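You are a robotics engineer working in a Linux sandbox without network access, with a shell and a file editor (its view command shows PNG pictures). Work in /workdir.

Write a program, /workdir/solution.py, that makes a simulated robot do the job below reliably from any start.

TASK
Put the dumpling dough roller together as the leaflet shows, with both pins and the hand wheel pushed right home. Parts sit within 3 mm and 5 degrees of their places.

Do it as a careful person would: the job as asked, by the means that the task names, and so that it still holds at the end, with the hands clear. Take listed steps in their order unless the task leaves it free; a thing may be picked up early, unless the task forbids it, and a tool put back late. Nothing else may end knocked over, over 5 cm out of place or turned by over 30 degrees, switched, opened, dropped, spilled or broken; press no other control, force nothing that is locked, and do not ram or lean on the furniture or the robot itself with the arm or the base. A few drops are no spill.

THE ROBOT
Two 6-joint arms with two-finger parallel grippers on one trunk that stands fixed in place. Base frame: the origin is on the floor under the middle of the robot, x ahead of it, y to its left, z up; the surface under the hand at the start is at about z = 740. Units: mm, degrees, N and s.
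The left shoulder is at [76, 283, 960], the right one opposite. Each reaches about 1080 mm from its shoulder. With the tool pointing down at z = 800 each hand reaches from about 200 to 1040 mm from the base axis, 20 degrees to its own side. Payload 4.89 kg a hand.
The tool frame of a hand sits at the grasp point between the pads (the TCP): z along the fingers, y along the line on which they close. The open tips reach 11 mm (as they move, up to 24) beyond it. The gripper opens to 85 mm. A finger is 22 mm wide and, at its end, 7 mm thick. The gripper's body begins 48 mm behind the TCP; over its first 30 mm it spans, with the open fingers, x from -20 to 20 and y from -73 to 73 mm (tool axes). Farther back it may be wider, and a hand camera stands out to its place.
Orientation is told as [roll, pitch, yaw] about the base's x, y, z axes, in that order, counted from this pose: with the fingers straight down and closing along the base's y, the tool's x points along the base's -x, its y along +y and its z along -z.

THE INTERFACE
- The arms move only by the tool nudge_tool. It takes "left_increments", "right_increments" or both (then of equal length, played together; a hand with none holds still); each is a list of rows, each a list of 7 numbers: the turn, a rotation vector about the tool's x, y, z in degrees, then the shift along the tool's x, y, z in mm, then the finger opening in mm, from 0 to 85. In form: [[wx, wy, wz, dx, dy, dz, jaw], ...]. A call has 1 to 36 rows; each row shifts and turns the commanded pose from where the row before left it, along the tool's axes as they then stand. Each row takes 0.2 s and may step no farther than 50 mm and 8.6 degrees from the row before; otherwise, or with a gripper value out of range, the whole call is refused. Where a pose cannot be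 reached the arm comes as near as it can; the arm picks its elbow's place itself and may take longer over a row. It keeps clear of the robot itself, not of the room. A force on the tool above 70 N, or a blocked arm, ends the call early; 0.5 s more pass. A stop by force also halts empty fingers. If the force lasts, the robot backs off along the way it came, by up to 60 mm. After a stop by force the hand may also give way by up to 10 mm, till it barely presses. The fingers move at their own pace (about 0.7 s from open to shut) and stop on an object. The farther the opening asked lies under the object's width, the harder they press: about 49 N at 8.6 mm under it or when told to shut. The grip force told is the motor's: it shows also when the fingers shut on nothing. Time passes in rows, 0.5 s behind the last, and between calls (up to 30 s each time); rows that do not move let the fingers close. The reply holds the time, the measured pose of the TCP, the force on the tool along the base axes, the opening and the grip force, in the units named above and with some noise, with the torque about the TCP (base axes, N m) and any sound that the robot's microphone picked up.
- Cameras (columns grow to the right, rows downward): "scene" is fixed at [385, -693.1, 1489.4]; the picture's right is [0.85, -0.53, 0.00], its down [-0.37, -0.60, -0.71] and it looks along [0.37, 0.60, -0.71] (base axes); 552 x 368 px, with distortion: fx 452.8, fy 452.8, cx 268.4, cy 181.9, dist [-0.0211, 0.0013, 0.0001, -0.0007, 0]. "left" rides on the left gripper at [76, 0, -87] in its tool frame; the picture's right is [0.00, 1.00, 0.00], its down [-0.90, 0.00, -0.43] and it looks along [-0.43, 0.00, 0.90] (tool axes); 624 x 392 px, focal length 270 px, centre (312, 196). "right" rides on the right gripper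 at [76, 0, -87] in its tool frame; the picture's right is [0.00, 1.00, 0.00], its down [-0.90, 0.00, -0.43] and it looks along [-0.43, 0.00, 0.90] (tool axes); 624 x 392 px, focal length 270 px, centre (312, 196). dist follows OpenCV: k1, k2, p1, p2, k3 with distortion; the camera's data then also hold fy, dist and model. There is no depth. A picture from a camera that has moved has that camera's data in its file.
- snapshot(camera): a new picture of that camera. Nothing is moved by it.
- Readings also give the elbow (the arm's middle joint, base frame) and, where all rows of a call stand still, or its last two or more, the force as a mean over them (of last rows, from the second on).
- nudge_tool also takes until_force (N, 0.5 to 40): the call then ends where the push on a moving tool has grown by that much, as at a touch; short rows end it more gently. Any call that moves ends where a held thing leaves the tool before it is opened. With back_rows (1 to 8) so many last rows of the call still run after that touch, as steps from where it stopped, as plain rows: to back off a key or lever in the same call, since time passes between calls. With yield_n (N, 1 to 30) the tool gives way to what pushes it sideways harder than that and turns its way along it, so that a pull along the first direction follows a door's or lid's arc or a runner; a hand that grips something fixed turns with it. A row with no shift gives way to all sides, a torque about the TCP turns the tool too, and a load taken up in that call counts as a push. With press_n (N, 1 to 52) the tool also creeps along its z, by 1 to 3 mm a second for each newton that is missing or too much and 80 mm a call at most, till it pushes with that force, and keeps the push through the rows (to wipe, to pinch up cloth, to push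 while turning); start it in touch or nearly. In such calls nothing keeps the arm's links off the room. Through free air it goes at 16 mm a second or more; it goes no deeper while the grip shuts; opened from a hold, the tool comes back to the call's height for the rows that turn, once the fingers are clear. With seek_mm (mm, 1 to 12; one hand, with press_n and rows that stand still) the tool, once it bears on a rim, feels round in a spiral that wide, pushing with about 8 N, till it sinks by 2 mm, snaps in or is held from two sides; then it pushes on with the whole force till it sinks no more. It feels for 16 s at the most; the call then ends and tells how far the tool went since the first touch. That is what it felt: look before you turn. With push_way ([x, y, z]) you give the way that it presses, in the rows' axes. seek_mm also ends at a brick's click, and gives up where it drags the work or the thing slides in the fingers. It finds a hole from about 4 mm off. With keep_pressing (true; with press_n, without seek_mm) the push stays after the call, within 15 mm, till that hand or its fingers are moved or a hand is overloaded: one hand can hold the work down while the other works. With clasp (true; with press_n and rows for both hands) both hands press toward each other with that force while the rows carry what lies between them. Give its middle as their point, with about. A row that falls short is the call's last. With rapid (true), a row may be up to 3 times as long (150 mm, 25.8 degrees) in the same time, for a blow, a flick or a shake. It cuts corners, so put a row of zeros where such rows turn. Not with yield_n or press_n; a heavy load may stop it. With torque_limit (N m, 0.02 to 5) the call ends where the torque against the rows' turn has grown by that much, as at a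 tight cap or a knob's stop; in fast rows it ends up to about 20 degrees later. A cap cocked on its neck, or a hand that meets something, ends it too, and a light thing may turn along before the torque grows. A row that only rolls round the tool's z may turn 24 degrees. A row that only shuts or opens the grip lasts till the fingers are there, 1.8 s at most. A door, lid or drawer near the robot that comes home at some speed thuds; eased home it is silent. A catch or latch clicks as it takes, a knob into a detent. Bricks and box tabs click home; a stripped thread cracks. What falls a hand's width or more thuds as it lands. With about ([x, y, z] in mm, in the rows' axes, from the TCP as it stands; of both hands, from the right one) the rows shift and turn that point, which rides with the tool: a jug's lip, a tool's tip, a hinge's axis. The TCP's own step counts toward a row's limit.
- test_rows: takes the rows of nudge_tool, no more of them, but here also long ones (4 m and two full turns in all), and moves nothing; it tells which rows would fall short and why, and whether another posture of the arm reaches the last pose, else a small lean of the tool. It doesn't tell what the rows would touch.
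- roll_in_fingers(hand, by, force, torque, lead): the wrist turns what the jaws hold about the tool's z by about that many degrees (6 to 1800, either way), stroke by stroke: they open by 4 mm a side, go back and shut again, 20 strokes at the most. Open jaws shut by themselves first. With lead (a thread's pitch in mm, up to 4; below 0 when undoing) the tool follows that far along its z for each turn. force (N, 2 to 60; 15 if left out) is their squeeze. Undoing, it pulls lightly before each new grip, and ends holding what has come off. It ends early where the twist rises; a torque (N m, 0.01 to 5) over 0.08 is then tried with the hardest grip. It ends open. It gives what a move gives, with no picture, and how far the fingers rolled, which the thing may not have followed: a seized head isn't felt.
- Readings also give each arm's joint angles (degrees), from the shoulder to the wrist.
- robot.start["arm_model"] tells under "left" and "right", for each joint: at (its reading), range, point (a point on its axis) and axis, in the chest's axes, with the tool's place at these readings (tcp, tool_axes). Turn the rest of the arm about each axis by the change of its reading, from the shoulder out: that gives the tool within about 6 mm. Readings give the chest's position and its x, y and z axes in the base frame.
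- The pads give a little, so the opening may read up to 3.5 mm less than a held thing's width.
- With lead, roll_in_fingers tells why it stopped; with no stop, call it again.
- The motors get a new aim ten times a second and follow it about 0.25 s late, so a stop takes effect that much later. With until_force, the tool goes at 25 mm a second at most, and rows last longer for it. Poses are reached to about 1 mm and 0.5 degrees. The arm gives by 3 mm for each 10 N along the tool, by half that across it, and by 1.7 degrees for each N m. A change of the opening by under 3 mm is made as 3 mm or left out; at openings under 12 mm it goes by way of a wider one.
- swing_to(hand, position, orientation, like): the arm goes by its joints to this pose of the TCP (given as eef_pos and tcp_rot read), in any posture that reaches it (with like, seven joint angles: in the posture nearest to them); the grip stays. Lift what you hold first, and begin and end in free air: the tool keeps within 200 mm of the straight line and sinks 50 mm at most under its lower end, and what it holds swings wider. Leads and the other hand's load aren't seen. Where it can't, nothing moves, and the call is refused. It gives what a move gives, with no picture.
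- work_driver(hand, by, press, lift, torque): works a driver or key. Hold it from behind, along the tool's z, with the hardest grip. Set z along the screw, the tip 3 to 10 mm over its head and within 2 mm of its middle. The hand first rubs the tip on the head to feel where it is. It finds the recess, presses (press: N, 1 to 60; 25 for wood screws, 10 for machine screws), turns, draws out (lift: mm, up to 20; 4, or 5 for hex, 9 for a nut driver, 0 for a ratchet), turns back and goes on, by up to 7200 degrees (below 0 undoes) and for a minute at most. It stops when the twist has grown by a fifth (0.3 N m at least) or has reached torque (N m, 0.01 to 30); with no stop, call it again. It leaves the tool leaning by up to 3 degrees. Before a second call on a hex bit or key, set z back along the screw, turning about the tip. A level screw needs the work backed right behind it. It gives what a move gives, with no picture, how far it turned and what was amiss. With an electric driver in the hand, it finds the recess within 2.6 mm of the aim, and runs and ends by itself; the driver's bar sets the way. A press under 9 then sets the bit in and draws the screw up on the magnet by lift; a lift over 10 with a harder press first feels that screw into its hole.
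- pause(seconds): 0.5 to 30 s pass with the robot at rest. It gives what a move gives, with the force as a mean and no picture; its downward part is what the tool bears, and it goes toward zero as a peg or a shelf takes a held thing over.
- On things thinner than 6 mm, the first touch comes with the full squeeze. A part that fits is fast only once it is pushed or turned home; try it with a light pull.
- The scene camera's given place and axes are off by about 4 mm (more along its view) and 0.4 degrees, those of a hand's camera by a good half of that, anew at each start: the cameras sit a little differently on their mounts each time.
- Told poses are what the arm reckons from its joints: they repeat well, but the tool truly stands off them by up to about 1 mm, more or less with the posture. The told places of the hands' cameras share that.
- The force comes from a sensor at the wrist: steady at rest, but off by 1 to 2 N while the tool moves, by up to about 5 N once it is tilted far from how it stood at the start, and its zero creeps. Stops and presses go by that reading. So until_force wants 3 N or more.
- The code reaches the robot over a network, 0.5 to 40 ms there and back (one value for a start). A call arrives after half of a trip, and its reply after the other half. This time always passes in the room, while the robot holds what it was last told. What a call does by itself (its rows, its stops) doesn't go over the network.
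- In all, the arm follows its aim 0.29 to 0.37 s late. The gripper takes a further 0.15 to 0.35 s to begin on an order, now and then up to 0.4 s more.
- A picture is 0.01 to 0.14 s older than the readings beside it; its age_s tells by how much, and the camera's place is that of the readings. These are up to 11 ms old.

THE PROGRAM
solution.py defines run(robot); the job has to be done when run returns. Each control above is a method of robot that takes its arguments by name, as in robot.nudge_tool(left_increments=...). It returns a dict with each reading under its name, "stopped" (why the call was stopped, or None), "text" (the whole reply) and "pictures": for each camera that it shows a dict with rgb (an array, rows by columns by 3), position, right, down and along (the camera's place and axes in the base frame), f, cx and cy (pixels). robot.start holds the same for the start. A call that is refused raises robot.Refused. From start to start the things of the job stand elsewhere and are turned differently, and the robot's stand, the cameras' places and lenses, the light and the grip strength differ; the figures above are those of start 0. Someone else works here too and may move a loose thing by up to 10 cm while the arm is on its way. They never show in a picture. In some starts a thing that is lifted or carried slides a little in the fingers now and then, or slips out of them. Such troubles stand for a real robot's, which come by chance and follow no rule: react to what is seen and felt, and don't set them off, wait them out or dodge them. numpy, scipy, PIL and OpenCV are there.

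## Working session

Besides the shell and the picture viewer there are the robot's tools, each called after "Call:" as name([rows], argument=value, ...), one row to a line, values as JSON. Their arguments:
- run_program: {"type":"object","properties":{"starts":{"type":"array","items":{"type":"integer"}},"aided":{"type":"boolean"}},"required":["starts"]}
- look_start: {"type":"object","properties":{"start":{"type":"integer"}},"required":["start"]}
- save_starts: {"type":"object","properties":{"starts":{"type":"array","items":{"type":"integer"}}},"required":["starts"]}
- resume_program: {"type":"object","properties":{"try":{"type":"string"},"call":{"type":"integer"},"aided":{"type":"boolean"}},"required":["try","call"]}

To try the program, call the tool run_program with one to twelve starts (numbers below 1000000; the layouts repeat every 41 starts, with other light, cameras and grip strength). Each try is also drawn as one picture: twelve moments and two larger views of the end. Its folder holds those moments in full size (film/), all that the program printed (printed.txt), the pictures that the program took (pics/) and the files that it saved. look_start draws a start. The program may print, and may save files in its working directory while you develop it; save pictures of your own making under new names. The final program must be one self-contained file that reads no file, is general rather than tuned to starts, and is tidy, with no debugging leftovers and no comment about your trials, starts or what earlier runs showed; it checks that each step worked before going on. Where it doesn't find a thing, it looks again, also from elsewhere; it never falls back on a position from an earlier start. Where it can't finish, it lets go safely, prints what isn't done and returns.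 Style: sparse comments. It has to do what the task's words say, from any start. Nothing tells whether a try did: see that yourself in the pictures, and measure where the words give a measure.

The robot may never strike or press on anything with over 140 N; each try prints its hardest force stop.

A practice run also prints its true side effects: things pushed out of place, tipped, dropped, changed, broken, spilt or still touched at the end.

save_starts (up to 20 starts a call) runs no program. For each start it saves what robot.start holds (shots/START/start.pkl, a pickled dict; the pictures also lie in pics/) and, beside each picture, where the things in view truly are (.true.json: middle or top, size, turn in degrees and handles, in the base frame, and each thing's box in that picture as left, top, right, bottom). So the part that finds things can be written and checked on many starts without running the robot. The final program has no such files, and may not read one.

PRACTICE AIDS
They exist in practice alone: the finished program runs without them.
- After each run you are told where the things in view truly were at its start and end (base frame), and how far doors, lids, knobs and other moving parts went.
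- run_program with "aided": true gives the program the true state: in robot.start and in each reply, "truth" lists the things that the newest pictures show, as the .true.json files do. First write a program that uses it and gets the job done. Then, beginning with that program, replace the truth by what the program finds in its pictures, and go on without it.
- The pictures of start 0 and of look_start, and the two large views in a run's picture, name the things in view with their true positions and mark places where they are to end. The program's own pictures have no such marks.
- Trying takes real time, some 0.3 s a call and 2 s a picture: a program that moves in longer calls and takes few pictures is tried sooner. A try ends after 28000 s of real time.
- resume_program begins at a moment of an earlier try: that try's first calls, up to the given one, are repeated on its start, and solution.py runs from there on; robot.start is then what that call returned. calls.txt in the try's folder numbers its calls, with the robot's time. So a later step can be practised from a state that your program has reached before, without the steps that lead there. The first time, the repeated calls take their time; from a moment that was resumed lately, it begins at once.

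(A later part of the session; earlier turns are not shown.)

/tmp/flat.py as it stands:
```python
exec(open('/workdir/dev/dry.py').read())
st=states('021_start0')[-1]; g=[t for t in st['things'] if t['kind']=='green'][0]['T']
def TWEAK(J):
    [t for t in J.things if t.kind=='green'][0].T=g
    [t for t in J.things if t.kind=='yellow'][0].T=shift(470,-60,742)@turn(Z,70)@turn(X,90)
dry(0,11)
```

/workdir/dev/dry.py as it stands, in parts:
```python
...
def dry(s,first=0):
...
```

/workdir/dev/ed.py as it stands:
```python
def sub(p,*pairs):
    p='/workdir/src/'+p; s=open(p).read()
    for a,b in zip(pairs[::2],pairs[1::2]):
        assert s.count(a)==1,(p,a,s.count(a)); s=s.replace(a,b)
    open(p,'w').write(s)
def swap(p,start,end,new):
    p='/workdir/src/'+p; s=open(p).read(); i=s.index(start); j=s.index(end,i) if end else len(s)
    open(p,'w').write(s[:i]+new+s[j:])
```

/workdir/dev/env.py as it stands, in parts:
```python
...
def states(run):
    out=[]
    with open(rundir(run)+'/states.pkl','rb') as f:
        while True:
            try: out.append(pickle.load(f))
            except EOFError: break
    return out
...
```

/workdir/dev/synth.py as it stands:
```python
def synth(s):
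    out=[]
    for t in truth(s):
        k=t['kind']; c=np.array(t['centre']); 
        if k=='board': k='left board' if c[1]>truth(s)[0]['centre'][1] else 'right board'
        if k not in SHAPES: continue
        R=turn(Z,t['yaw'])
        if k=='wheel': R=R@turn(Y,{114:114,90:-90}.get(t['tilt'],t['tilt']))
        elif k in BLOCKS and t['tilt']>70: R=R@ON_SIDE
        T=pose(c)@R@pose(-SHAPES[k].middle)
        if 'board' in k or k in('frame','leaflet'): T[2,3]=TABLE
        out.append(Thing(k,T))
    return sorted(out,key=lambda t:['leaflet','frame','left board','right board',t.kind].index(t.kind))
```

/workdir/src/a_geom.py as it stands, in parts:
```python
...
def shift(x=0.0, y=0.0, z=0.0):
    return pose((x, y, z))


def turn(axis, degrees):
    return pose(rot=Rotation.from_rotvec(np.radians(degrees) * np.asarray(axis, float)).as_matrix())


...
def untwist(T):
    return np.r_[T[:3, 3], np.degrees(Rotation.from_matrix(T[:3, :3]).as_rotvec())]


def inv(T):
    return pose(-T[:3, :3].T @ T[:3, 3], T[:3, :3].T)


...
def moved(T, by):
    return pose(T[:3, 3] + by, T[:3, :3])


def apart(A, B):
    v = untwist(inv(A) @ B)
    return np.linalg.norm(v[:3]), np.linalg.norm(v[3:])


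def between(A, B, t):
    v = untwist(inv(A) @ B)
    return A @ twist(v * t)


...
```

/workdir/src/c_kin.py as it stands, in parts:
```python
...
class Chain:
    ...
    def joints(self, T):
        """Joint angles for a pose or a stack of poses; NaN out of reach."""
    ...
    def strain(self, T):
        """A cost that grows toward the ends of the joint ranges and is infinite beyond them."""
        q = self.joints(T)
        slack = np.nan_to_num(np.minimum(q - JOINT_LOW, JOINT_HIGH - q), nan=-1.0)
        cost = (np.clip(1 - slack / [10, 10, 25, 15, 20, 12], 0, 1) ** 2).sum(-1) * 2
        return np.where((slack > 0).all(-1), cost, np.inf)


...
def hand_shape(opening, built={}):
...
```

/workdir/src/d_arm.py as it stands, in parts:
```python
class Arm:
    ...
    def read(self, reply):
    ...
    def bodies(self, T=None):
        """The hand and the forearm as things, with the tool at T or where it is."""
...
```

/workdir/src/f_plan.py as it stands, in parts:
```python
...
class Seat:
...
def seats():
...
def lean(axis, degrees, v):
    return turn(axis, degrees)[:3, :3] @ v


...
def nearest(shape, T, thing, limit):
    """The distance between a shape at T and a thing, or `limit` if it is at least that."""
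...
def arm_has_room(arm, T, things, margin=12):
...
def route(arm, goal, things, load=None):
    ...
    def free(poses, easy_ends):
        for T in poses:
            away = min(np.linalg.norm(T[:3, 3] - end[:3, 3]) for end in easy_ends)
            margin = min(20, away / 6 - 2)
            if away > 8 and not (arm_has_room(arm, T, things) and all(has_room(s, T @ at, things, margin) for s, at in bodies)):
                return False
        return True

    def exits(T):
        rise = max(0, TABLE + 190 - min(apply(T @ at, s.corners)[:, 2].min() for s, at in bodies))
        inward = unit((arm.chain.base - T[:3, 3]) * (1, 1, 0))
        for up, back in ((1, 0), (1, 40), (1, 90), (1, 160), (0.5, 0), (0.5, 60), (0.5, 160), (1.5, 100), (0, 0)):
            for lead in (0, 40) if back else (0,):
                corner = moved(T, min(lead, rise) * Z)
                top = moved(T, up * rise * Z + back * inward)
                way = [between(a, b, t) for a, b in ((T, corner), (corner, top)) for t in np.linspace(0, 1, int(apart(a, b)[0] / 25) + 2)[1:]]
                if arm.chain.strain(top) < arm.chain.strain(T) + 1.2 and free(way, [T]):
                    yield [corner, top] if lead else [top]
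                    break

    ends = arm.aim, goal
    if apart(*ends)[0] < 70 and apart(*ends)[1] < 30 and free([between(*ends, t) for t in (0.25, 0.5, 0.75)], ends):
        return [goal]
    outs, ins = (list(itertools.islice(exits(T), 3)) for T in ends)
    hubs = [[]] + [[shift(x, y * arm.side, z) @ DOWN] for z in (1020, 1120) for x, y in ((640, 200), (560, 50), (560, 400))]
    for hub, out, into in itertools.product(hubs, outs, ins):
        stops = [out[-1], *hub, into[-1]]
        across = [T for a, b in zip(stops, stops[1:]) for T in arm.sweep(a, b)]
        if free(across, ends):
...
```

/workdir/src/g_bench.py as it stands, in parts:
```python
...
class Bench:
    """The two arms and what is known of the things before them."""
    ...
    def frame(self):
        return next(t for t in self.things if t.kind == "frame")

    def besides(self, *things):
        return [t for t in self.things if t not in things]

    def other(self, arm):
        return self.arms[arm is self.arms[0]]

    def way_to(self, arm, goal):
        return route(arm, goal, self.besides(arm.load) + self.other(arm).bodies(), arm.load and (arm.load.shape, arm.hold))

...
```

```bash
cd /workdir && cat src/e_see.py
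```

```text
# ---------------------------------------------------------------- pictures

def ramp(v, low, high):
    return np.clip((v - low) / (high - low), 0, 1)


def tones(rgb):
    """Per pixel: green against red, green against blue, and brightness, all as logarithms."""
    light = np.log(cv2.GaussianBlur(rgb.astype(np.float32), (0, 0), 0.8) + 6)
    return np.dstack([light[..., 1] - light[..., 0], light[..., 1] - light[..., 2], light.mean(2)])


def table_tone(rgb):
    t = tones(rgb)[:230].reshape(-1, 3)
    green = t[:, 0] + t[:, 1]
    mint = (green > 0.16) & (green < 0.48) & (t[:, 0] > -0.02) & (t[:, 2] > 4.3)
    return np.median(t[mint], 0) if mint.sum() > 500 else np.array([0.15, 0.12, 5.1], np.float32)


def colour_maps(rgb, reference):
    """How well each pixel fits each material, judged against the table's colour."""
    a, b, light = np.moveaxis(tones(rgb) - reference, 2, 0)
    mint = ramp(np.hypot((a + b) / 2.1, a - b), 0.075, 0.04)
    if (mint > 0.9).sum() > 5000:
        light = light - np.median(light[mint > 0.9])
    plain = ramp(a, -0.32, -0.26) * ramp(a, -0.05, -0.09) * ramp(b, 0.24, 0.16)
    brass = ramp(b, 0.2, 0.4) * ramp(a, 0.05, -0.05)
    maps = {"table": mint * ramp(light, -1.5, -1.1),
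            "board": ramp(np.hypot(a + 0.125, b + 0.135), 0.085, 0.05) * ramp(light, -0.25, -0.4) * ramp(light, -1.3, -0.9),
            "brass": brass * ramp(b + 1.6 * a, -0.3, -0.1), "wood": ramp(b, 0.1, 0.2) * ramp(b + 1.6 * a, -0.1, -0.3) * ramp(a, -0.9, -0.8),
            "red": ramp(a + b, -0.4, -0.65) * ramp(b, 0.45, 0.3), "green": ramp(np.minimum(a, b), 0.06, 0.16),
            "pale": plain * np.maximum(ramp(light, -0.5, -0.25), ramp(b, -0.08, -0.04) * ramp(light, -1.2, -0.9)),
            "dark": ramp(b, 0.2, 0.1) * ramp(a, -0.35, -0.25) * ramp(a, 0.1, 0.0) * ramp(light, -0.7, -1.0)}
    maps["ground"] = np.maximum(maps["table"], maps["board"])
    maps["thin"] = cv2.dilate(maps["pale"], np.ones((3, 3)))
    return {name: (255 * m).astype(np.uint8) for name, m in maps.items()}


def sample(image, uv):
    uv = uv.astype(np.float32)
    flat = uv.reshape(len(uv), -1, 2)
    out = cv2.remap(image, flat[..., 0], flat[..., 1], cv2.INTER_LINEAR)
    return out.reshape(uv.shape[:-1] + image.shape[2:]).astype(np.float32)


class Picture:
    def __init__(self, data, arm):
        self.arm, self.f, self.centre = arm, data["f"], np.array([data["cx"], data["cy"]]) - 0.5
        axes = Rotation.from_matrix(np.array([data["right"], data["down"], data["along"]]).T).as_matrix()
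        self.told = pose(data["position"], axes)
        self.tool = self.told @ inv(CAMERA)
        self.error = np.eye(4)
        self.maps = colour_maps(data["rgb"], arm.tone)
        soft = np.sqrt(data["rgb"].astype(np.float32) + 4) / 2
        self.slopes = cv2.Scharr(soft, -1, 1, 0), cv2.Scharr(soft, -1, 0, 1)
        self.clear = 255 - self.cover([(hand_shape(arm.width), self.tool)], 5 if arm.calibrated else 12)
        self.clear[:4], self.clear[-4:], self.clear[:, :4], self.clear[:, -4:] = 0, 0, 0, 0

    @property
    def T(self):
        return self.told @ self.arm.mount @ self.error

    def project(self, pts):
        c = apply(inv(self.T), pts)
        return np.where(c[..., 2:] > 15, c[..., :2] / np.maximum(c[..., 2:], 15) * self.f + self.centre, -1e4)

    def cover(self, bodies, grow):
        mask = np.zeros(self.maps["table"].shape, np.uint8)
        for shape, T in bodies:
            for solid in shape.solids:
                c = apply(inv(self.T) @ T, solid)
                front, back = c[c[:, 2] > 20][:, None], c[c[:, 2] <= 20][None]
                if front.size:
                    cut = front + (back - front) * (front[..., 2:] - 20) / (front[..., 2:] - back[..., 2:])
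                    c = np.vstack([front[:, 0], cut.reshape(-1, 3)])
                    cv2.fillConvexPoly(mask, cv2.convexHull((c[:, :2] / c[:, 2:] * self.f + self.centre).astype(np.int32)), 255)
        return cv2.dilate(mask, cv2.getStructuringElement(cv2.MORPH_ELLIPSE, (2 * grow + 1,) * 2))

    def shows(self, pts, others):
        """Which points lie in the picture, hidden neither by the hand nor by the other things."""
        if not len(pts):
            return np.zeros(0, bool)
        seen = sample(self.clear, self.project(pts)) > 250
        eye = self.T[:3, 3]
        rays = unit(pts - eye)
        for thing in others:
            to = thing.middle - eye
            near = seen & (to @ to - np.maximum(rays @ to, 0) ** 2 < thing.shape.radius ** 2)
            if near.any():
                back = inv(thing.T)
                seen[near] = ~thing.shape.hides(apply(back, eye), apply(back, pts[near]))
        return seen

    def edges(self, thing, others, most=400):
        """The thing's edge points in view: place, pixel, outward normal, and whether its colour ends there."""
        shape, eye = thing.shape, self.T[:3, 3]
        span = np.linalg.norm(thing.middle - eye)
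        own_eye = apply(inv(thing.T), eye)
        if np.abs(self.project(thing.middle) - self.centre).max() > 330 + 600 * shape.radius / span and span > 2 * shape.radius:
            return None
        rim = shape.rim(own_eye)
        index = np.flatnonzero(rim | shape.sharp)
        count = int(most * 220 / span * np.sqrt(shape.radius / 25))
        index = index[np.linspace(0, len(index) - 1, min(len(index), count)).astype(int)]
        index = index[self.shows(apply(thing.T, shape.points[index]), others)]
        index = index[~shape.hides(own_eye, shape.points[index])]
        if len(index) < 6:
            return None
        rot, pts = thing.T[:3, :3], apply(thing.T, shape.points[index])
        uv = self.project(pts)
        normal = unit(self.project(pts + 0.1 * shape.tangents[index] @ rot.T) - uv)[:, ::-1] * (-1, 1)
        out = self.project(pts + 0.1 * (shape.side1[index] + shape.side2[index]) @ rot.T) - uv
        normal *= np.where((out * normal).sum(1) < 0, -1, 1)[:, None]
        return pts, uv, normal, (rim & shape.coloured)[index]

    def leverage(self, pts, normal, axes):
        """Pixels that each point moves along its normal per mm and degree of a twist in these axes."""
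        c = apply(inv(self.T), pts)
        pull = np.c_[normal, -(normal * c[:, :2]).sum(1) / c[:, 2]] * self.f / c[:, 2:]
        pull = pull @ self.T[:3, :3].T @ axes[:3, :3]
        return np.c_[pull, np.radians(np.cross(apply(inv(axes), pts), pull))]

    def contrast(self, uv, normal, steps):
        """The strength of picture edges at these steps along the normals, and how squarely they cross."""
        at = uv[:, None] + steps[:, None] * normal[:, None]
        gx, gy = (sample(s, at) for s in self.slopes)
        nx, ny = normal[:, 0, None, None], normal[:, 1, None, None]
        across, along = np.linalg.norm(gx * nx + gy * ny, axis=2), np.linalg.norm(gy * nx - gx * ny, axis=2)
        return across, ramp(across / (along + 1e-3), 1.2, 2.5)

    def border(self, uv, normal, steps, colour):
        """Near 1 where the colour ends at these steps along the normals."""
        inner, outer = (sample(self.maps[colour], uv[:, None] + (steps + s)[:, None] * normal[:, None]) for s in (-1.8, 2.2))
        return (inner - outer) / 255

    def offsets(self, uv, normal, reach):
        """Where the nearest edge lies along each normal, and how sure that is."""
        steps = np.arange(-reach - 0.5, reach + 0.6, 0.5)
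        strength, square = self.contrast(uv, normal, steps)
        left, mid, right = strength[:, :-2], strength[:, 1:-1], strength[:, 2:]
        merit = (mid >= left) * (mid > right) * mid * square[:, 1:-1] * np.exp(-1.4 * (steps[1:-1] / reach) ** 2)
        best = np.arange(len(uv)), merit.argmax(1)
        bend = np.minimum(left[best] - 2 * mid[best] + right[best], -1e-6)
        found = steps[1:-1][best[1]] + np.clip(0.25 * (left[best] - right[best]) / bend, -0.5, 0.5)
        return found, ramp(mid[best], 3, 12) * square[:, 1:-1][best] * (merit[best] > 0)


# ---------------------------------------------------------------- fitting models to pictures

COLOURS = {"frame": "pale", "stand": "pale", "leaflet": "pale", "board": "board", "left board": "board", "right board": "board",
           "tray": "pale", "square": "pale", "plain": "pale", "pin": "pale", "shaft": "pale", "low": "brass", "tall": "brass",
           "drilled": "brass", "yellow": "brass", "green": "green", "wheel": "red"}
MARKS = {"frame": (box((-41, 41), (-68, -62, -56, -50, -46), [11.2]), "red"),
         "pin": (box([0], (-50, -45, -40, -35), [0]), "dark"), "wheel": (box((25, 32, 39, 46), [0], [-43]), "wood")}
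FREE, FLAT = (4, 4, 4, 6, 6, 8), (5, 5, 0.05, 0.01, 0.01, 3)


def search(thing, pictures, others, spread, axes=None):
    """Tries many small moves of the thing at once and takes the one that suits edges and colour best."""
    axes = pose(thing.middle) if axes is None else axes
    steps, tables, levers = np.arange(-24.0, 25), [], []
    for picture in pictures:
        seen = picture.edges(thing, others, 250)
        if seen is not None:
            pts, uv, normal, rim = seen
            pitch = np.clip(170 / np.linalg.norm(thing.middle - picture.T[:3, 3]), 0.7, 1.2)
            strength, square = picture.contrast(uv, normal, steps * pitch)
            tables.append(ramp(strength, 3, 16) * square + rim[:, None] * picture.border(uv, normal, steps * pitch, COLOURS[thing.kind]))
            levers.append(picture.leverage(pts, normal, axes) * spread / pitch)
    if not tables:
        return
    table, lever = np.vstack(tables), np.vstack(levers).astype(np.float32)
    table[:, [0, -1]] = 0
    rng, rows = np.random.default_rng(0), np.arange(len(table)) * len(steps)
    moves = np.vstack([np.zeros(6), rng.normal(size=(400, 6))])
    for blur, width in ((2.0, 0.45), (1.5, 0.3), (1.0, 0.2), (0.7, 0.12), (0.5, 0.07), (0.4, 0)):
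        cells = np.clip(moves.astype(np.float32) @ lever.T + 24.5, 0, 48).astype(np.int32) + rows
        merit = ndimage.gaussian_filter1d(table, blur, axis=1).ravel()[cells].mean(1) - 0.002 * (moves ** 2).sum(1)
        moves = moves[np.argsort(-merit)[:12]]
        moves = np.vstack([moves, np.repeat(moves, 20, axis=0) + width * rng.normal(size=(240, 6))])
    thing.T = axes @ twist(moves[0] * spread) @ inv(axes) @ thing.T


def fit(things, pictures, others=(), spread=FREE, reaches=(3, 2.5, 2, 2), axes=None, expected=None, slack=None, calibrate=False):
    """Moves the things until their edges match the pictures.

    `spread` is how far each may be from its `expected` pose (mm, degrees) in its `axes`, and `reaches` are the search
    widths in pixels. `slack` frees each picture's pose by so many mm, `calibrate` the cameras on their mounts too.
    """
    arms = list(dict.fromkeys(p.arm for p in pictures)) if calibrate else []
    loose = pictures if slack is not None else []
    pivots = axes or [pose(t.middle) for t in things]
    starts = [inv(pivot) @ T for pivot, T in zip(pivots, expected or [t.T for t in things])]
    spreads = [*np.broadcast_to(spread, (len(things), 6)), *[(3, 3, 5, 0.3, 0.3, 0.3)] * len(arms),
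               *np.outer(np.broadcast_to(slack or 0, len(loose)), (1, 1, 1, 0.125, 0.125, 0.125))]
    stiff = 1 / np.concatenate(spreads) ** 2
    state = np.array([untwist(inv(pivot) @ t.T @ inv(start)) for pivot, t, start in zip(pivots, things, starts)]
                     + [untwist(a.mount) for a in arms] + [untwist(p.error) for p in loose])
    for reach in reaches:
        H, g = np.diag(stiff), -stiff * state.ravel()
        for (i, thing), (j, picture) in itertools.product(enumerate(things), enumerate(pictures)):
            seen = picture.edges(thing, [t for t in (*things, *others) if t is not thing])
            if seen is None:
                continue
            pts, uv, normal, _ = seen
            off, sure = picture.offsets(uv, normal, reach)
            weight = sure / (1 + (off / max(reach / 3, 0.6)) ** 2) ** 1.5
            blocks = [i] + ([len(things) + arms.index(picture.arm)] if arms else []) + ([len(things) + len(arms) + j] if loose else [])
            J = np.c_[picture.leverage(pts, normal, pivots[i] @ pose(state[i, :3])),
                      np.tile(-picture.leverage(pts, normal, picture.T), len(blocks) - 1)]
            cells = (6 * np.array(blocks)[:, None] + np.arange(6)).ravel()
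            H[np.ix_(cells, cells)] += J.T @ (J * weight[:, None])
            g[cells] += J.T @ (weight * off)
        for row, change in zip(state, np.linalg.solve(H, g).reshape(-1, 6)):
            row[:] = np.r_[row[:3] + change[:3], untwist(twist(change) @ twist(row))[3:]]
        for thing, pivot, start, row in zip(things, pivots, starts, state):
            thing.T = pivot @ twist(row) @ start
        for arm, row in zip(arms, state[len(things):]):
            arm.mount = twist(row)
        for picture, row in zip(loose, state[len(things) + len(arms):]):
            picture.error = twist(row)


def judge(thing, pictures, others=()):
    """How well the pictures bear the thing out, from 0 to about 1."""
    others = [t for t in others if t is not thing]
    colour, sums = COLOURS[thing.kind], np.zeros((4, 2))
    marks, paint = MARKS.get(thing.kind, (np.zeros((0, 3)), None))
    for picture in pictures:
        seen = picture.edges(thing, others)
        if seen is None:
            continue
        _, uv, normal, rim = seen
        strength, square = picture.contrast(uv, normal, np.array([-0.5, 0, 0.5]))
        sums[0] += (ramp(strength, 3, 12) * square).max(1).sum(), len(uv)
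        sums[1] += picture.border(uv, normal, np.zeros(1), colour)[rim].sum(), rim.sum()
        pts = apply(thing.T, thing.shape.inside)
        uv = picture.project(pts[picture.shows(pts, others)])
        if len(uv):
            sums[2] += (sample(picture.maps[colour], uv) - sample(picture.maps["table"], uv)).sum() / 255, len(uv)
        pts = apply(thing.T, marks)
        uv = picture.project(pts[picture.shows(pts + 20 * unit(picture.T[:3, 3] - pts), others + [thing])])
        if len(uv):
            sums[3] += (sample(picture.maps[paint], uv) / 255 - 0.35).sum(), len(uv)
    thing.parts = sums[:, 0] / (sums[:, 1] + (10, 5, 3, 2))  #DEV
    return float(sums[:, 0] / (sums[:, 1] + (10, 5, 3, 2)) @ (0.5, 0.35, 0.2, 0.25))


# ---------------------------------------------------------------- searching

BLOCKS = ("low", "tall", "drilled")
UPRIGHT, FLIPPED, ON_SIDE, ON_END = np.eye(4), turn(X, 180), turn(Y, 90), turn(X, 90)
RESTS = {"low": [UPRIGHT, FLIPPED, ON_SIDE, ON_END], "drilled": [UPRIGHT, FLIPPED, ON_SIDE, ON_END],
         "tall": [UPRIGHT, ON_SIDE, ON_END], "tray": [UPRIGHT, FLIPPED],
         "wheel": [UPRIGHT, turn(Y, -90), turn(Y, 114)], "yellow": [UPRIGHT, ON_END], "green": [UPRIGHT, ON_END]}
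HALF_TURN = [np.eye(4), turn(Z, 180)]
SYMMETRIES = {"low": HALF_TURN, "drilled": HALF_TURN, "tray": HALF_TURN, "yellow": HALF_TURN, "green": HALF_TURN,
              "board": HALF_TURN, "tall": HALF_TURN + [turn(X, 180), turn(Y, 180)]}


def resting(kind, rest, height=TABLE):
    return shift(z=height - apply(rest, SHAPES[kind].corners)[:, 2].min()) @ rest


class Volume:
    """For the cells of a grid over the table: what colours the pictures show there."""
    CELL, LAYER, LAYERS, BORDER = 4.0, 6.0, 22, 70

    def __init__(self, pictures, known=(), top=None, low=(280, -820), high=(1280, 780)):
        self.origin = np.array([*low, TABLE])
        self.size = tuple(int((b - a) / self.CELL) + 1 for a, b in zip(low, high))
        self.pictures, self.fields = pictures, {}
        self.clear = [p.clear & ~p.cover([(t.shape, t.T) for t in known if "board" not in t.kind], 3) for p in pictures]
        self.views = self.gather(lambda p: 255)
        self.top = self.table_top() if top is None else top
        self.on_table = np.zeros(self.size, np.uint8)
        cv2.fillConvexPoly(self.on_table, ((self.top - low) / self.CELL)[:, ::-1].astype(np.int32), 1)
        self.on_table = cv2.erode(self.on_table, np.ones((11, 11)))

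    def table_top(self):
        mint = self.gather(lambda p: p.maps["table"])[0] > 0.5 * self.views[0] + 0.3
        patches = ndimage.label(ndimage.binary_opening(mint, iterations=2))[0]
        cells = np.argwhere(np.isin(patches, np.flatnonzero(np.bincount(patches.ravel())[1:] > 1000) + 1))
        return cells[ConvexHull(cells).vertices] * self.CELL + self.origin[:2]

    def gather(self, image_of):
        total = np.zeros((self.LAYERS, *self.size), np.float32)
        for picture, clear in zip(self.pictures, self.clear):
            image = clear & image_of(picture)
            P = np.c_[np.diag([picture.f, picture.f, 0])[:, :2], [*picture.centre, 1]] @ (inv(picture.T) @ pose(self.origin))[:3]
            rows, columns = np.ogrid[:self.size[0], :self.size[1]]
            for k in range(self.LAYERS):
                H = np.c_[P[:, 1] * self.CELL, P[:, 0] * self.CELL, P[:, 2] * (k + 0.5) * self.LAYER + P[:, 3]]
                ahead = H[2, 0] * columns + H[2, 1] * rows + H[2, 2] > 20
                total[k] += ahead * cv2.warpPerspective(image, H, self.size[::-1], flags=cv2.INTER_LINEAR | cv2.WARP_INVERSE_MAP)
        return total / 255

    def field(self, colour):
        """Near 1 where all pictures show that colour, below 0 where some see through to the ground."""
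        if colour not in self.fields:
            ground = "table" if colour == "board" else "ground"
            value = self.gather(lambda p: p.maps[colour]) - 1.2 * self.gather(lambda p: cv2.subtract(p.maps[ground], p.maps[colour]))
            value /= self.views + 1.2
            self.fields[colour] = np.pad(np.maximum(value, -0.5), ((0, 0), (self.BORDER,) * 2, (self.BORDER,) * 2))
        return self.fields[colour]

    def propose(self, kind, rest, heights, count):
        """The likeliest poses of a thing that rests like this."""
        shape = SHAPES[kind]
        field = self.field("thin" if kind == "pin" else COLOURS[kind])
        T = resting(kind, rest, 0)
        inside, beside = (p[p[:, 2] < self.LAYER * (self.LAYERS - 3)] for p in (apply(T, shape.inside), shape.beside(T)))
        stride = 1 + int(shape.radius // 70)
        likely = cv2.dilate((field.max(0) > 0.22).astype(np.uint8), np.ones((3, 3), np.uint8))
        cells = np.argwhere((likely & np.pad(self.on_table, self.BORDER))[::stride, ::stride]) * stride
        if not len(cells):
            return []
        centres = (cells @ (field.shape[2], 1))[:, None]
        yaws = np.linspace(0, 360, 4 * int(np.clip(shape.radius / 6, 7, 15)), endpoint=False)
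        tries = list(itertools.product(np.arange(220, 321, 4) if kind == "stand" else yaws, heights))

        def probe(field, pts, yaw, height):
            i, j, k = (apply(shift(z=height) @ turn(Z, yaw), pts) / (self.CELL, self.CELL, self.LAYER) - (0, 0, 0.5)).round().astype(int).T
            return field.ravel()[centres + (np.maximum(k, 0) * field.shape[1] + i) * field.shape[2] + j]

        merit = np.array([probe(field, inside, *t).mean(1) - 0.7 * np.maximum(probe(field, beside, *t), 0).mean(1) for t in tries])
        if kind in MARKS:
            marks, paint = MARKS[kind]
            merit += [0.4 * np.maximum(probe(self.field(paint), apply(T, marks), *t), 0).mean(1) for t in tries]
        yaws, found = np.array(tries)[:, 0], []
        period = 180 if any(abs(angle((rest @ S @ inv(rest))[:3, 0], -X) + angle((rest @ S @ inv(rest))[:3, 1], -Y)) < 1
                            for S in SYMMETRIES.get(kind, ())) else 360
        while len(found) < count and merit.max() > max(0.1, 0.4 * found[0][0] if found else 0):
            t, c = np.unravel_index(merit.argmax(), merit.shape)
            at = self.origin + (*(cells[c] - self.BORDER) * self.CELL, tries[t][1])
            found.append((merit[t, c], pose(at) @ turn(Z, yaws[t]) @ T))
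            alike = np.abs((yaws - yaws[t] + period / 2) % period - period / 2) < 50
            merit[np.ix_(alike, np.linalg.norm(cells - cells[c], axis=1) * self.CELL < 0.6 * shape.radius)] = 0
        return found


def gap(a, b):
    """The distance between two things; below 0 by how deep they reach into each other."""
    least = np.linalg.norm(a.middle - b.middle) - a.shape.radius - b.shape.radius
    if least > 0:
        return least + 20
    return min(q.shape.distance(apply(inv(q.T) @ p.T, p.shape.sparse)).min() for p, q in ((a, b), (b, a)))


def clashes(a, b):
    return gap(a, b) < -4 or COLOURS[a.kind] == COLOURS[b.kind] and np.linalg.norm(a.middle - b.middle) < 18


def best_views(thing, pictures, others, count):
    probes = apply(thing.T, thing.shape.inside[:25])
    worth = np.array([p.shows(probes, others).mean() / np.linalg.norm(p.T[:3, 3] - thing.middle) for p in pictures])
    return [pictures[k] for k in np.argsort(-worth)[:count] if worth[k] > 0.2 * worth.max()]


def settle(thing, pictures, others, rounds=2):
    """Fits a thing from a rough pose and scores it; it has to rest on something."""
    others = [t for t in others if t is not thing]
    large = thing.shape.radius > 110
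    views = best_views(thing, pictures, others, 9 if large else 5)
    spread = np.array(FLAT if large else FREE) * np.repeat((1, min(1, (40 / thing.shape.radius) ** 0.5)), 3)
    for _ in range(rounds):
        search(thing, views, others, spread)
    fit([thing], views, others, spread, (2.5, 2, 2))
    room = min([apply(thing.T, thing.shape.corners)[:, 2].min() - TABLE] + [gap(thing, t) for t in others])
    odd = thing.kind in ("low", "drilled", "tray") and thing.T[2, 2] < -0.7 or thing.kind in BLOCKS and abs(thing.T[2, 1]) > 0.7
    thing.score = judge(thing, views, others) - 0.025 * max(abs(room) - 2, 0) - 0.1 * odd
    return thing.score


def look_alikes(thing):
    """Other kinds and poses that the thing's pictures could be mistaken for."""
    kind, T = thing.kind, thing.T
    if kind in ("square", "plain"):
        return [(k, T @ shift(x) @ turn(Z, a) @ turn(X, roll)) for k, roll in (("plain", 0), ("square", 0), ("square", 45))
                for a in (0, 180) for x in (-40, -30, -15, 0, 15, 30, 40)]
    if kind == "pin":
        return [(kind, T @ shift(y=y) @ turn(Z, a)) for y, a in ((-7, 0), (7, 0), (26, 180), (0, 180))]
    if kind == "wheel":
        return [(kind, T @ shift(x=1.5) @ turn(Z, a) @ shift(x=-1.5) @ turn(X, roll)) for a in (0, 180) for roll in range(0, 360, 30)]
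    if kind in BLOCKS:
        bottom = apply(T, thing.shape.corners)[:, 2].min()
        yaw = heading(T[:2, 1] if abs(T[2, 1]) < 0.7 else T[:2, 2]) - 90
        base = shift(*T[:2, 3]) @ turn(Z, yaw)
        flat = [(k, base @ turn(Z, a) @ resting(k, rest, bottom)) for k in BLOCKS for rest in RESTS[k]
                for a in ((0, 90, 180, 270) if rest is ON_SIDE and abs(T[2, 0]) > 0.7 else (0,))]
        return [(kind, T @ turn(X, 180))] + [(kind, pose(thing.middle) @ turn(base[:3, :3] @ axis, a) @ pose(-thing.middle) @ T)
                                             for axis in (X, Y) for a in (-14, 14)] + flat
    nudges = [shift(6), shift(-6), shift(y=6), shift(y=-6), turn(Z, 4), turn(Z, -4)]
    return [(kind, T @ nudge) for nudge in nudges + [turn(Z, 180)] * (kind == "frame")]


def polish(thing, pictures, others, kinds):
    """The best of a thing and its look-alikes of the given kinds."""
    others = [t for t in others if t is not thing]
    views = best_views(thing, pictures, others, 5)
    tries = [Thing(kind, T) for kind, T in look_alikes(thing) if kind in kinds]
    tries = sorted(tries, key=lambda t: -judge(t, views, others))[:8]
    for other in tries:
        settle(other, pictures, others, 1 + (thing.shape.radius > 110))
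    best = max([thing] + tries, key=lambda t: t.score - 0.01 * (t is not thing))
    best.rivals = sorted([(round(t.score, 2), t.kind) for t in [thing] + tries if t is not best and (t.kind != best.kind or min(apart(t.T @ S, best.T)[1] for S in SYMMETRIES.get(t.kind, [np.eye(4)])) > 50)])[::-1][:3]  #DEV
    return best


def find(kinds, volume, known, least=0.42):
    """The things of these kinds that best explain the pictures, as far as they are found."""
    tries = []
    for kind in dict.fromkeys(kinds):
        heights = (0,) if SHAPES[kind].radius > 110 else (0, 7, 15) if kind in ("square", "plain", "pin") else (0, 7)
        count = 3 + 2 * len(kinds) if kind == "pin" else 2 + len(kinds)
        tries += [Thing(kind, T) for rest in RESTS.get(kind, [UPRIGHT]) for _, T in volume.propose(kind, rest, heights, count)]
    for thing in tries:
        settle(thing, volume.pictures, known, 1)
    left, found = list(kinds), []
    while left and tries:
        best = max(tries, key=lambda t: t.score)
        tries.remove(best)
        if best.score < least - 0.15:
            break
        best = polish(best, volume.pictures, known + found, left)
        if best.score < least:
            continue
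        found.append(best)
        left.remove(best.kind)
        tries = [t for t in tries if t.kind in left and not clashes(t, best)]
        for thing in tries:
            if thing.score > 0.25 and gap(thing, best) < 25:
                settle(thing, volume.pictures, known + found, 1)
    return found
```

```bash
cd /workdir && time python3 /tmp/flat.py -v 2>&1 | head -70
```

```text
green plate 12.2 l2 l45 r45 r0 left short None at [729.88 -94.43 751.73] G [  22.    21.1  -44.2    0.   127.3 -127.3]
  pick 1.0 0.8 [0. 0. 0. 0. 0. 0.]
  lifted 0.0 [0. 0. 0.]
 green plate 10.1 l2 l45 r45 r0 left short None
TROUBLE no free way for the arm
 green plate 10.1 l2 l45 r45 r0 left short None
TROUBLE no free way for the arm
 green plate 10.1 l2 l45 r45 r0 left short None
TROUBLE no free way for the arm
 green plate 10.1 l2 l45 r45 r0 left short None
TROUBLE no free way for the arm
 green plate 10.1 l2 l45 r45 r0 left short None
TROUBLE no free way for the arm
 green plate 10.1 l2 l45 r45 r0 left short None
TROUBLE no free way for the arm
 green plate 10.1 l2 l45 r45 r0 left short None
TROUBLE no free way for the arm
yellow plate 11.0 l0 l45 r45 r0 left short None at [470. -60. 742.] G [  0.   20.2 -39.8  90.    0.    0. ]
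  pick 1.0 0.8 [0. 0. 0. 0. 0. 0.]
  lifted 0.0 [0. 0. 0.]
 yellow plate 10.0 l0 l45 r45 r0 left short None
  in hand 1.0 [0. 0. 0.] 0.97 [0. 0. 0.] 0.94 [0. 0. 0.]
  pick 1.0 0.8 [0. 0. 0. 0. 0. 0.]
  lifted 0.0 [0. 0. 0.]
 yellow plate 0.0 r45 r0 right short 0
  posted [-279.9    75.     77.65] [ 0.93 -0.37  0.  ]
  in hand 0.94 [0. 0. 0.]
  in -0.0 0 [0. 0. 0.] [-0.  0. -0.  0.  0.  0.]
  share 1.0
  seated [1.0] [ 0. -0.  0.  0.  0.  0.]
  posted [-101.42 -175.67   54.35] [-0.37 -0.93  0.  ]
  posted [-42.5  -73.61 147.22] [0. 0. 1.]
  shaft 1.0 [ 0.   0.  71.2  0.   0.   0. ] 1.00@-0 1.00@9 1.00@18 1.00@27 1.00@36 1.00@45 1.00@54 1.00@63 1.00@72 1.00@81
hand wheel 14.49 r59 r30 right short 13 at [ 946.05 -238.41  771.11] G [  1.5 -33.4 -57.8 -23.5 -23.5 -87.8]
  pick 1.0 0.8 [0. 0. 0. 0. 0. 0.]
  lifted 0.0 [0. 0. 0.]
 hand wheel 4.07 r69 r30 right short 13
  posted [-163.92 -163.92   62.12] [-0.37 -0.93  0.  ]
  in hand 0.94 [-0.  0. -0.]
  in 13.0 13 [0. 0. 0.] [13.  0.  0.  0.  0. -0.]
  share 1.0
  seated [1.0, 1.0, 1.0] [13. -0.  0.  0.  0.  0.]
  push right [ 36.6  -0.   -2.4  -0.  -60.    0. ] 10
  pushed 1.25 False [0. 0. 0.]
  posted [-223.92   60.     62.12] [ 0.93 -0.37  0.  ]
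  share 0.96
  seated [1.0] [ 0. -0.  0.  0.  0.  0.]
0 [ 744.   51. -112.] 32s green plate 12.2 l2 l45 r45 r0; green plate: no free way for the arm; yellow plate 11.0 l0 l45 r45 r0; hand wheel 14.5 r59 r30
real	0m33.801s
user	0m32.917s
sys	0m0.241s
```

```bash
cd /workdir && cat > /tmp/flat2.py <<'E'
exec(open('/workdir/dev/dry.py').read())
st=states('021_start0')[-1]; g=[t for t in st['things'] if t['kind']=='green'][0]['T']
def TWEAK(J):
    [t for t in J.things if t.kind=='green'][0].T=g
    [t for t in J.things if t.kind=='yellow'][0].T=shift(470,-60,742)@turn(Z,70)@turn(X,90)
    for k,seat in enumerate(J.seats[:11]):
        p=[t for t in J.things if t.kind==seat.kind and not t.built][0]; p.T=J.frame.T@seat.T; p.built=True; seat.part=p
_t=Bench.travel
def travel(s,arm,goal,way=None):
    try: _t(s,arm,goal,way)
    except Trouble:
        things=s.besides(arm.load)+s.other(arm).bodies()
        print(arm.hand,untwist(arm.aim),untwist(goal),arm.chain.joints(arm.aim),arm.chain.joints(goal))
        for T in (arm.aim,goal):
            for up in (0,30,60,100):
                U=moved(T,up*Z)
                print(up,arm_has_room(arm,U,things),[(t.kind,round(nearest(hand_shape(arm.width),U,t,25),1)) for t in things if nearest(hand_shape(arm.width),U,t,25)<25],[(t.kind,round(nearest(arm.load.shape,U@arm.hold,t,25),1)) for t in things if arm.load and nearest(arm.load.shape,U@arm.hold,t,25)<25])
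        sys.exit()
Bench.travel=travel
dry(0,11)
E
python3 /tmp/flat2.py -v
```

```text
green plate 12.2 l2 l45 r45 r0 left short None at [729.88 -94.43 751.73] G [  22.    21.1  -44.2    0.   127.3 -127.3]
  pick 1.0 0.8 [0. 0. 0. 0. 0. 0.]
  lifted 0.0 [0. 0. 0.]
 green plate 10.1 l2 l45 r45 r0 left short None
left [773.72 -73.61 804.75  57.92 169.33   3.5 ] [ 562.14  188.99  853.6   -40.52 -151.23   62.64] [ 26.46  63.01  42.9  106.61  92.35 -11.32] [ -5.02  27.87 103.86 101.89  54.61 -44.74]
0 True [('frame', np.float64(5.7)), ('drilled', np.float64(1.8)), ('tall', np.float64(23.3)), ('plain', np.float64(23.8)), ('pin', np.float64(9.3))] [('frame', np.float64(3.8)), ('right board', np.float64(10.0)), ('low', np.float64(9.3)), ('tall', np.float64(24.7)), ('square', np.float64(17.7)), ('tray', np.float64(21.7))]
30 True [('frame', np.float64(20.8)), ('drilled', np.float64(23.3)), ('pin', np.float64(20.4))] [('frame', np.float64(5.6)), ('low', np.float64(0.7)), ('tall', np.float64(0.7)), ('square', np.float64(-3.7)), ('plain', np.float64(23.6))]
60 True [('frame', np.float64(20.8)), ('pin', np.float64(20.5))] [('frame', np.float64(5.6)), ('drilled', np.float64(9.3)), ('tall', np.float64(0.8)), ('square', np.float64(22.2)), ('plain', np.float64(4.4)), ('pin', np.float64(23.8))]
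100 True [] [('frame', np.float64(5.7)), ('drilled', np.float64(0.8)), ('plain', np.float64(19.1)), ('pin', np.float64(7.6))]
0 True [] []
30 True [] []
60 True [] []
100 True [] []
```

```bash
cd /workdir && cat > /tmp/e.py <<'E'
exec(open('/workdir/dev/ed.py').read())
sub('f_plan.py','''        for up, back in ((1, 0), (1, 40), (1, 90), (1, 160), (0.5, 0), (0.5, 60), (0.5, 160), (1.5, 100), (0, 0)):
            for lead in (0, 40) if back else (0,):
                corner = moved(T, min(lead, rise) * Z)
                top = moved(T, up * rise * Z + back * inward)
''','''        tries = [(*pair, 0) for pair in ((1, 0), (1, 40), (1, 90), (1, 160), (0.5, 0), (0.5, 60), (0.5, 160), (1.5, 100))]
        tries += [(1, back, bend) for back in (60, 150) for bend in (-45, 45, -90, 90, -135, 135, 180)] + [(0, 0, 0)]
        for up, back, bend in tries:
            for lead in (0, 40) if back else (0,):
                corner = moved(T, min(lead, rise) * Z)
                top = moved(T, up * rise * Z + back * lean(Z, bend, inward))
''')
E
python3 /tmp/e.py; time python3 /tmp/flat2.py -v | head -20
```

```text
green plate 12.2 l2 l45 r45 r0 left short None at [729.88 -94.43 751.73] G [  22.    21.1  -44.2    0.   127.3 -127.3]
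  pick 1.0 0.8 [0. 0. 0. 0. 0. 0.]
  lifted 0.0 [0. 0. 0.]
 green plate 10.1 l2 l45 r45 r0 left short None
left [773.72 -73.61 804.75  57.92 169.33   3.5 ] [ 562.14  188.99  853.6   -40.52 -151.23   62.64] [ 26.46  63.01  42.9  106.61  92.35 -11.32] [ -5.02  27.87 103.86 101.89  54.61 -44.74]
0 True [('frame', np.float64(5.7)), ('drilled', np.float64(1.8)), ('tall', np.float64(23.3)), ('plain', np.float64(23.8)), ('pin', np.float64(9.3))] [('frame', np.float64(3.8)), ('right board', np.float64(10.0)), ('low', np.float64(9.3)), ('tall', np.float64(24.7)), ('square', np.float64(17.7)), ('tray', np.float64(21.7))]
30 True [('frame', np.float64(20.8)), ('drilled', np.float64(23.3)), ('pin', np.float64(20.4))] [('frame', np.float64(5.6)), ('low', np.float64(0.7)), ('tall', np.float64(0.7)), ('square', np.float64(-3.7)), ('plain', np.float64(23.6))]
60 True [('frame', np.float64(20.8)), ('pin', np.float64(20.5))] [('frame', np.float64(5.6)), ('drilled', np.float64(9.3)), ('tall', np.float64(0.8)), ('square', np.float64(22.2)), ('plain', np.float64(4.4)), ('pin', np.float64(23.8))]
100 True [] [('frame', np.float64(5.7)), ('drilled', np.float64(0.8)), ('plain', np.float64(19.1)), ('pin', np.float64(7.6))]
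0 True [] []
30 True [] []
60 True [] []
100 True [] []
real	0m4.770s
user	0m4.551s
sys	0m0.125s
```

```bash
cd /workdir && cat >> /tmp/flat2.py <<'E'
E
python3 - <<'E'
s=open('/tmp/flat2.py').read()
s=s.replace("        sys.exit()","""        print(untwist(inv(s.frame.T)@arm.aim@arm.hold))
        for bend in range(0,360,45):
            d=lean(Z,bend,X); print(bend,[[round(min(nearest(sh,moved(arm.aim,k*(d+Z*.9))@at,t,25) for t in things)) for sh,at in ((hand_shape(arm.width),np.eye(4)),(arm.load.shape,arm.hold))] for k in (8,16,30,60,100)])
        sys.exit()""")
open('/tmp/flat2.py','w').write(s)
E
python3 /tmp/flat2.py | tail -9
```

```text
[139.84  40.77  41.7   78.2   58.87  56.7 ]
0 [[6, 1], [12, -2], [21, -2], [25, 17], [25, 25]]
45 [[6, -2], [11, -7], [20, -2], [25, -7], [25, -7]]
90 [[6, -2], [9, -5], [2, -3], [-7, -6], [3, -9]]
135 [[6, 1], [8, -2], [-4, -5], [-8, -3], [-4, -4]]
180 [[7, 3], [12, 4], [2, -3], [8, 20], [25, 25]]
225 [[8, 7], [14, 6], [22, -2], [25, 25], [25, 25]]
270 [[8, 7], [15, 6], [25, 14], [25, 25], [25, 25]]
315 [[7, 4], [12, 6], [22, 15], [25, 25], [25, 25]]
```

```bash
cd /workdir && python3 - <<'E'
s=open('/tmp/flat2.py').read()
s=s.replace("        sys.exit()","""        import inspect as I
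        src=open('/workdir/src/f_plan.py').read(); src=src[src.index('def route'):src.index('def unseen')]
        src=src.replace("    hubs = ","    print(len(outs),len(ins),[[untwist(T)[:3] for T in o] for o in outs+ins])\\n    hubs = ").replace("                return False","                print('   block',away,T[:3,3],arm_has_room(arm,T,things),[(t.kind,k) for k,(s,at) in enumerate(bodies) for t in things if nearest(s,T@at,t,margin)<margin]); return False")
        exec(src,globals()); s.way_to(arm,goal)
        sys.exit()""")
open('/tmp/flat2.py','w').write(s)
E
python3 /tmp/flat2.py | tail -n +18 | cut -c1-200 | head -70
```

```text
315 [[7, 4], [12, 6], [22, 15], [25, 25], [25, 25]]
   block 21.85498237702552 [773.72 -73.61 826.61] True [('low', 2), ('square', 2)]
   block 22.58967277152517 [769.02 -70.36 826.61] True [('low', 2), ('square', 2)]
   block 20.0 [773.72 -73.61 824.75] True [('low', 2), ('square', 2)]
   block 22.186838891666415 [764.47 -67.21 823.88] True [('low', 2), ('square', 2)]
   block 20.0 [773.72 -73.61 824.75] True [('low', 2), ('square', 2)]
   block 24.596590268638174 [759.1  -63.5  821.75] True [('low', 2), ('square', 2)]
   block 20.0 [773.72 -73.61 824.75] True [('low', 2), ('square', 2)]
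   block 19.123109579897346 [773.72 -73.61 823.88] True [('low', 2)]
   block 24.304183179131158 [761.39 -65.08 823.88] True [('low', 2), ('square', 2)]
   block 20.0 [773.72 -73.61 824.75] True [('low', 2), ('square', 2)]
   block 22.168070055852645 [757.28 -62.23 814.31] True [('frame', 2), ('low', 2)]
   block 20.0 [773.72 -73.61 824.75] True [('low', 2), ('square', 2)]
   block 22.756315639691554 [766.25 -68.44 825.61] True [('low', 2), ('square', 2)]
   block 20.0 [773.72 -73.61 824.75] True [('low', 2), ('square', 2)]
   block 23.475724535255534 [772.19 -65.18 826.61] True [('frame', 2), ('low', 2), ('square', 2)]
   block 20.0 [773.72 -73.61 824.75] True [('low', 2), ('square', 2)]
   block 23.47572453525554 [765.29 -75.15 826.61] True [('square', 2)]
   block 20.0 [773.72 -73.61 824.75] True [('low', 2), ('square', 2)]
   block 23.47572453525553 [778.6  -66.56 826.61] True [('frame', 2), ('low', 2), ('square', 2)]
   block 20.0 [773.72 -73.61 824.75] True [('low', 2), ('square', 2)]
   block 23.47572453525553 [768.85 -80.66 826.61] True [('square', 2)]
   block 20.0 [773.72 -73.61 824.75] True [('low', 2), ('square', 2)]
   block 23.805895234269084 [770.74 -57.21 821.75] True [('frame', 2), ('low', 2), ('square', 2)]
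   block 20.0 [773.72 -73.61 824.75] True [('low', 2), ('square', 2)]
   block 47.6117904685383 [740.93 -79.58 838.75] True [('square', 2)]
   block 20.0 [773.72 -73.61 824.75] True [('low', 2), ('square', 2)]
   block 23.80589523426916 [783.21 -59.9  821.75] True [('frame', 2), ('low', 2)]
   block 20.0 [773.72 -73.61 824.75] True [('low', 2), ('square', 2)]
   block 47.61179046853828 [ 754.76 -101.02  838.75] True [('square', 2)]
   block 20.0 [773.72 -73.61 824.75] True [('low', 2), ('square', 2)]
1 3 [[array([773.72, -73.61, 804.75])], [array([562.14, 188.99, 962.33])], [array([525.81, 205.72, 962.33])], [array([480.39, 226.63, 962.33])]]
   block 37.78546751830886 [766.08 -39.46 819.01] True [('frame', 0), ('pin', 0), ('frame', 1), ('pin', 1), ('frame', 2), ('low', 2), ('square', 2)]
   block 38.392072269211845 [766.41 -38.88 819.4 ] True [('frame', 0), ('pin', 0), ('frame', 1), ('pin', 1), ('frame', 2), ('low', 2), ('square', 2)]
   block 40.301926472999526 [766.91 -37.12 820.45] True [('frame', 0), ('pin', 0), ('frame', 1), ('pin', 1), ('frame', 2), ('low', 2), ('square', 2)]
   block 37.72582229238482 [773.57 -47.35 831.83] True [('pin', 0), ('pin', 1), ('frame', 2), ('low', 2), ('tall', 2), ('square', 2)]
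   block 37.72582229238482 [773.57 -47.35 831.83] True [('pin', 0), ('pin', 1), ('frame', 2), ('low', 2), ('tall', 2), ('square', 2)]
   block 37.72582229238482 [773.57 -47.35 831.83] True [('pin', 0), ('pin', 1), ('frame', 2), ('low', 2), ('tall', 2), ('square', 2)]
   block 33.813931945600956 [760.44 -64.19 834.39] True [('low', 2), ('tall', 2), ('square', 2)]
   block 33.813931945600956 [760.44 -64.19 834.39] True [('low', 2), ('tall', 2), ('square', 2)]
   block 33.813931945600956 [760.44 -64.19 834.39] True [('low', 2), ('tall', 2), ('square', 2)]
   block 44.365586699295925 [781.11 -37.02 828.73] True [('pin', 0), ('pin', 1), ('frame', 2), ('low', 2), ('tall', 2), ('square', 2)]
   block 44.365586699295925 [781.11 -37.02 828.73] True [('pin', 0), ('pin', 1), ('frame', 2), ('low', 2), ('tall', 2), ('square', 2)]
   block 44.365586699295925 [781.11 -37.02 828.73] True [('pin', 0), ('pin', 1), ('frame', 2), ('low', 2), ('tall', 2), ('square', 2)]
   block 37.9268292942208 [775.04 -52.01 835.9 ] True [('frame', 2), ('low', 2), ('tall', 2), ('square', 2)]
   block 37.9268292942208 [775.04 -52.01 835.9 ] True [('frame', 2), ('low', 2), ('tall', 2), ('square', 2)]
   block 37.9268292942208 [775.04 -52.01 835.9 ] True [('frame', 2), ('low', 2), ('tall', 2), ('square', 2)]
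   block 35.66481639283519 [764.17 -66.5  838.37] True [('low', 2), ('tall', 2), ('square', 2)]
   block 35.66481639283519 [764.17 -66.5  838.37] True [('low', 2), ('tall', 2), ('square', 2)]
   block 35.66481639283519 [764.17 -66.5  838.37] True [('low', 2), ('tall', 2), ('square', 2)]
   block 45.61538532677897 [781.72 -39.61 834.09] True [('frame', 2), ('low', 2), ('tall', 2), ('square', 2)]
   block 45.61538532677897 [781.72 -39.61 834.09] True [('frame', 2), ('low', 2), ('tall', 2), ('square', 2)]
   block 45.61538532677897 [781.72 -39.61 834.09] True [('frame', 2), ('low', 2), ('tall', 2), ('square', 2)]
```

```bash
cd /workdir && cat > /tmp/e.py <<'E'
exec(open('/workdir/dev/ed.py').read())
swap('f_plan.py','        tries = [(*pair, 0) for pair','    ends = arm.aim, goal','''        groups = [[(min(lead, rise) * Z, up * rise * Z + back * inward) for lead in ((0, 40) if back else (0,))]
                  for up, back in ((1, 0), (1, 40), (1, 90), (1, 160), (0.5, 0), (0.5, 60), (0.5, 160), (1.5, 100))]
        asides = [far * lean(Z, bend, inward) for far in (40, 80) for bend in range(0, 360, 45)]
        for legs in groups + [[(aside, aside + rise * Z) for aside in asides], [(0, 0)]]:
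            for corner, top in ((moved(T, a), moved(T, b)) for a, b in legs):
                way = [between(a, b, t) for a, b in ((T, corner), (corner, top)) for t in np.linspace(0, 1, int(apart(a, b)[0] / 25) + 2)[1:]]
                if arm.chain.strain(top) < arm.chain.strain(T) + 1.2 and free(way, [T]):
                    yield [corner, top] if apart(T, corner)[0] > 1 else [top]
                    break

''')
E
cat dev/ed.py; python3 /tmp/e.py; sed -n '/^def route/,/^def unseen/p' src/f_plan.py; time python3 /tmp/flat2.py -v | head -20
```

```text
def sub(p,*pairs):
    p='/workdir/src/'+p; s=open(p).read()
    for a,b in zip(pairs[::2],pairs[1::2]):
        assert s.count(a)==1,(p,a,s.count(a)); s=s.replace(a,b)
    open(p,'w').write(s)
def swap(p,start,end,new):
    p='/workdir/src/'+p; s=open(p).read(); i=s.index(start); j=s.index(end,i) if end else len(s)
    open(p,'w').write(s[:i]+new+s[j:])
def route(arm, goal, things, load=None):
    """Poses that lead up, across and down to the goal, or None. `load` is a shape and its pose in the hand."""
    bodies = [(hand_shape(opening), np.eye(4)) for opening in {round(arm.width), round(arm.jaw)}] + ([load] if load else [])

    def free(poses, easy_ends):
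        for T in poses:
            away = min(np.linalg.norm(T[:3, 3] - end[:3, 3]) for end in easy_ends)
            margin = min(20, away / 6 - 2)
            if away > 8 and not (arm_has_room(arm, T, things) and all(has_room(s, T @ at, things, margin) for s, at in bodies)):
                return False
        return True

    def exits(T):
        rise = max(0, TABLE + 190 - min(apply(T @ at, s.corners)[:, 2].min() for s, at in bodies))
        inward = unit((arm.chain.base - T[:3, 3]) * (1, 1, 0))
        groups = [[(min(lead, rise) * Z, up * rise * Z + back * inward) for lead in ((0, 40) if back else (0,))]
                  for up, back in ((1, 0), (1, 40), (1, 90), (1, 160), (0.5, 0), (0.5, 60), (0.5, 160), (1.5, 100))]
        asides = [far * lean(Z, bend, inward) for far in (40, 80) for bend in range(0, 360, 45)]
        for legs in groups + [[(aside, aside + rise * Z) for aside in asides], [(0, 0)]]:
            for corner, top in ((moved(T, a), moved(T, b)) for a, b in legs):
                way = [between(a, b, t) for a, b in ((T, corner), (corner, top)) for t in np.linspace(0, 1, int(apart(a, b)[0] / 25) + 2)[1:]]
                if arm.chain.strain(top) < arm.chain.strain(T) + 1.2 and free(way, [T]):
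                    yield [corner, top] if apart(T, corner)[0] > 1 else [top]
                    break

    ends = arm.aim, goal
    if apart(*ends)[0] < 70 and apart(*ends)[1] < 30 and free([between(*ends, t) for t in (0.25, 0.5, 0.75)], ends):
        return [goal]
    outs, ins = (list(itertools.islice(exits(T), 3)) for T in ends)
    hubs = [[]] + [[shift(x, y * arm.side, z) @ DOWN] for z in (1020, 1120) for x, y in ((640, 200), (560, 50), (560, 400))]
    for hub, out, into in itertools.product(hubs, outs, ins):
        stops = [out[-1], *hub, into[-1]]
        across = [T for a, b in zip(stops, stops[1:]) for T in arm.sweep(a, b)]
        if free(across, ends):
            return out + out[-1:] + across + into[::-1] + [goal]
    return None


def unseen(marks, eye, things):
green plate 12.2 l2 l45 r45 r0 left short None at [729.88 -94.43 751.73] G [  22.    21.1  -44.2    0.   127.3 -127.3]
  pick 1.0 0.8 [0. 0. 0. 0. 0. 0.]
  lifted 0.0 [0. 0. 0.]
 green plate 10.1 l2 l45 r45 r0 left short None
  in hand 1.0 [0. 0. 0.] 0.97 [0. 0. 0.] 0.94 [0. 0. 0.]
  pick 1.0 0.8 [0. 0. 0. 0. 0. 0.]
  lifted 0.0 [0. 0. 0.]
 green plate 0.1 r45 r0 right short 0
  posted [-250.95  144.89   77.65] [ 0.93 -0.37  0.  ]
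  in hand 0.94 [0. 0. 0.]
  in -0.0 0 [0. 0. 0.] [-0.  0. -0.  0.  0.  0.]
  share 1.0
  seated [1.0] [0. 0. 0. 0. 0. 0.]
yellow plate 11.0 l0 l45 r45 r0 left short None at [470. -60. 742.] G [  0.   20.2 -39.8  90.    0.    0. ]
  pick 1.0 0.8 [0. 0. 0. 0. 0. 0.]
  lifted 0.0 [0. 0. 0.]
 yellow plate 10.0 l0 l45 r45 r0 left short None
  in hand 1.0 [ 0.  0. -0.] 0.97 [ 0.  0. -0.] 0.94 [ 0.  0. -0.]
  pick 1.0 0.8 [0. 0. 0. 0. 0. 0.]
  lifted 0.0 [0. 0. 0.]
real	0m36.762s
user	0m36.399s
sys	0m0.136s
```

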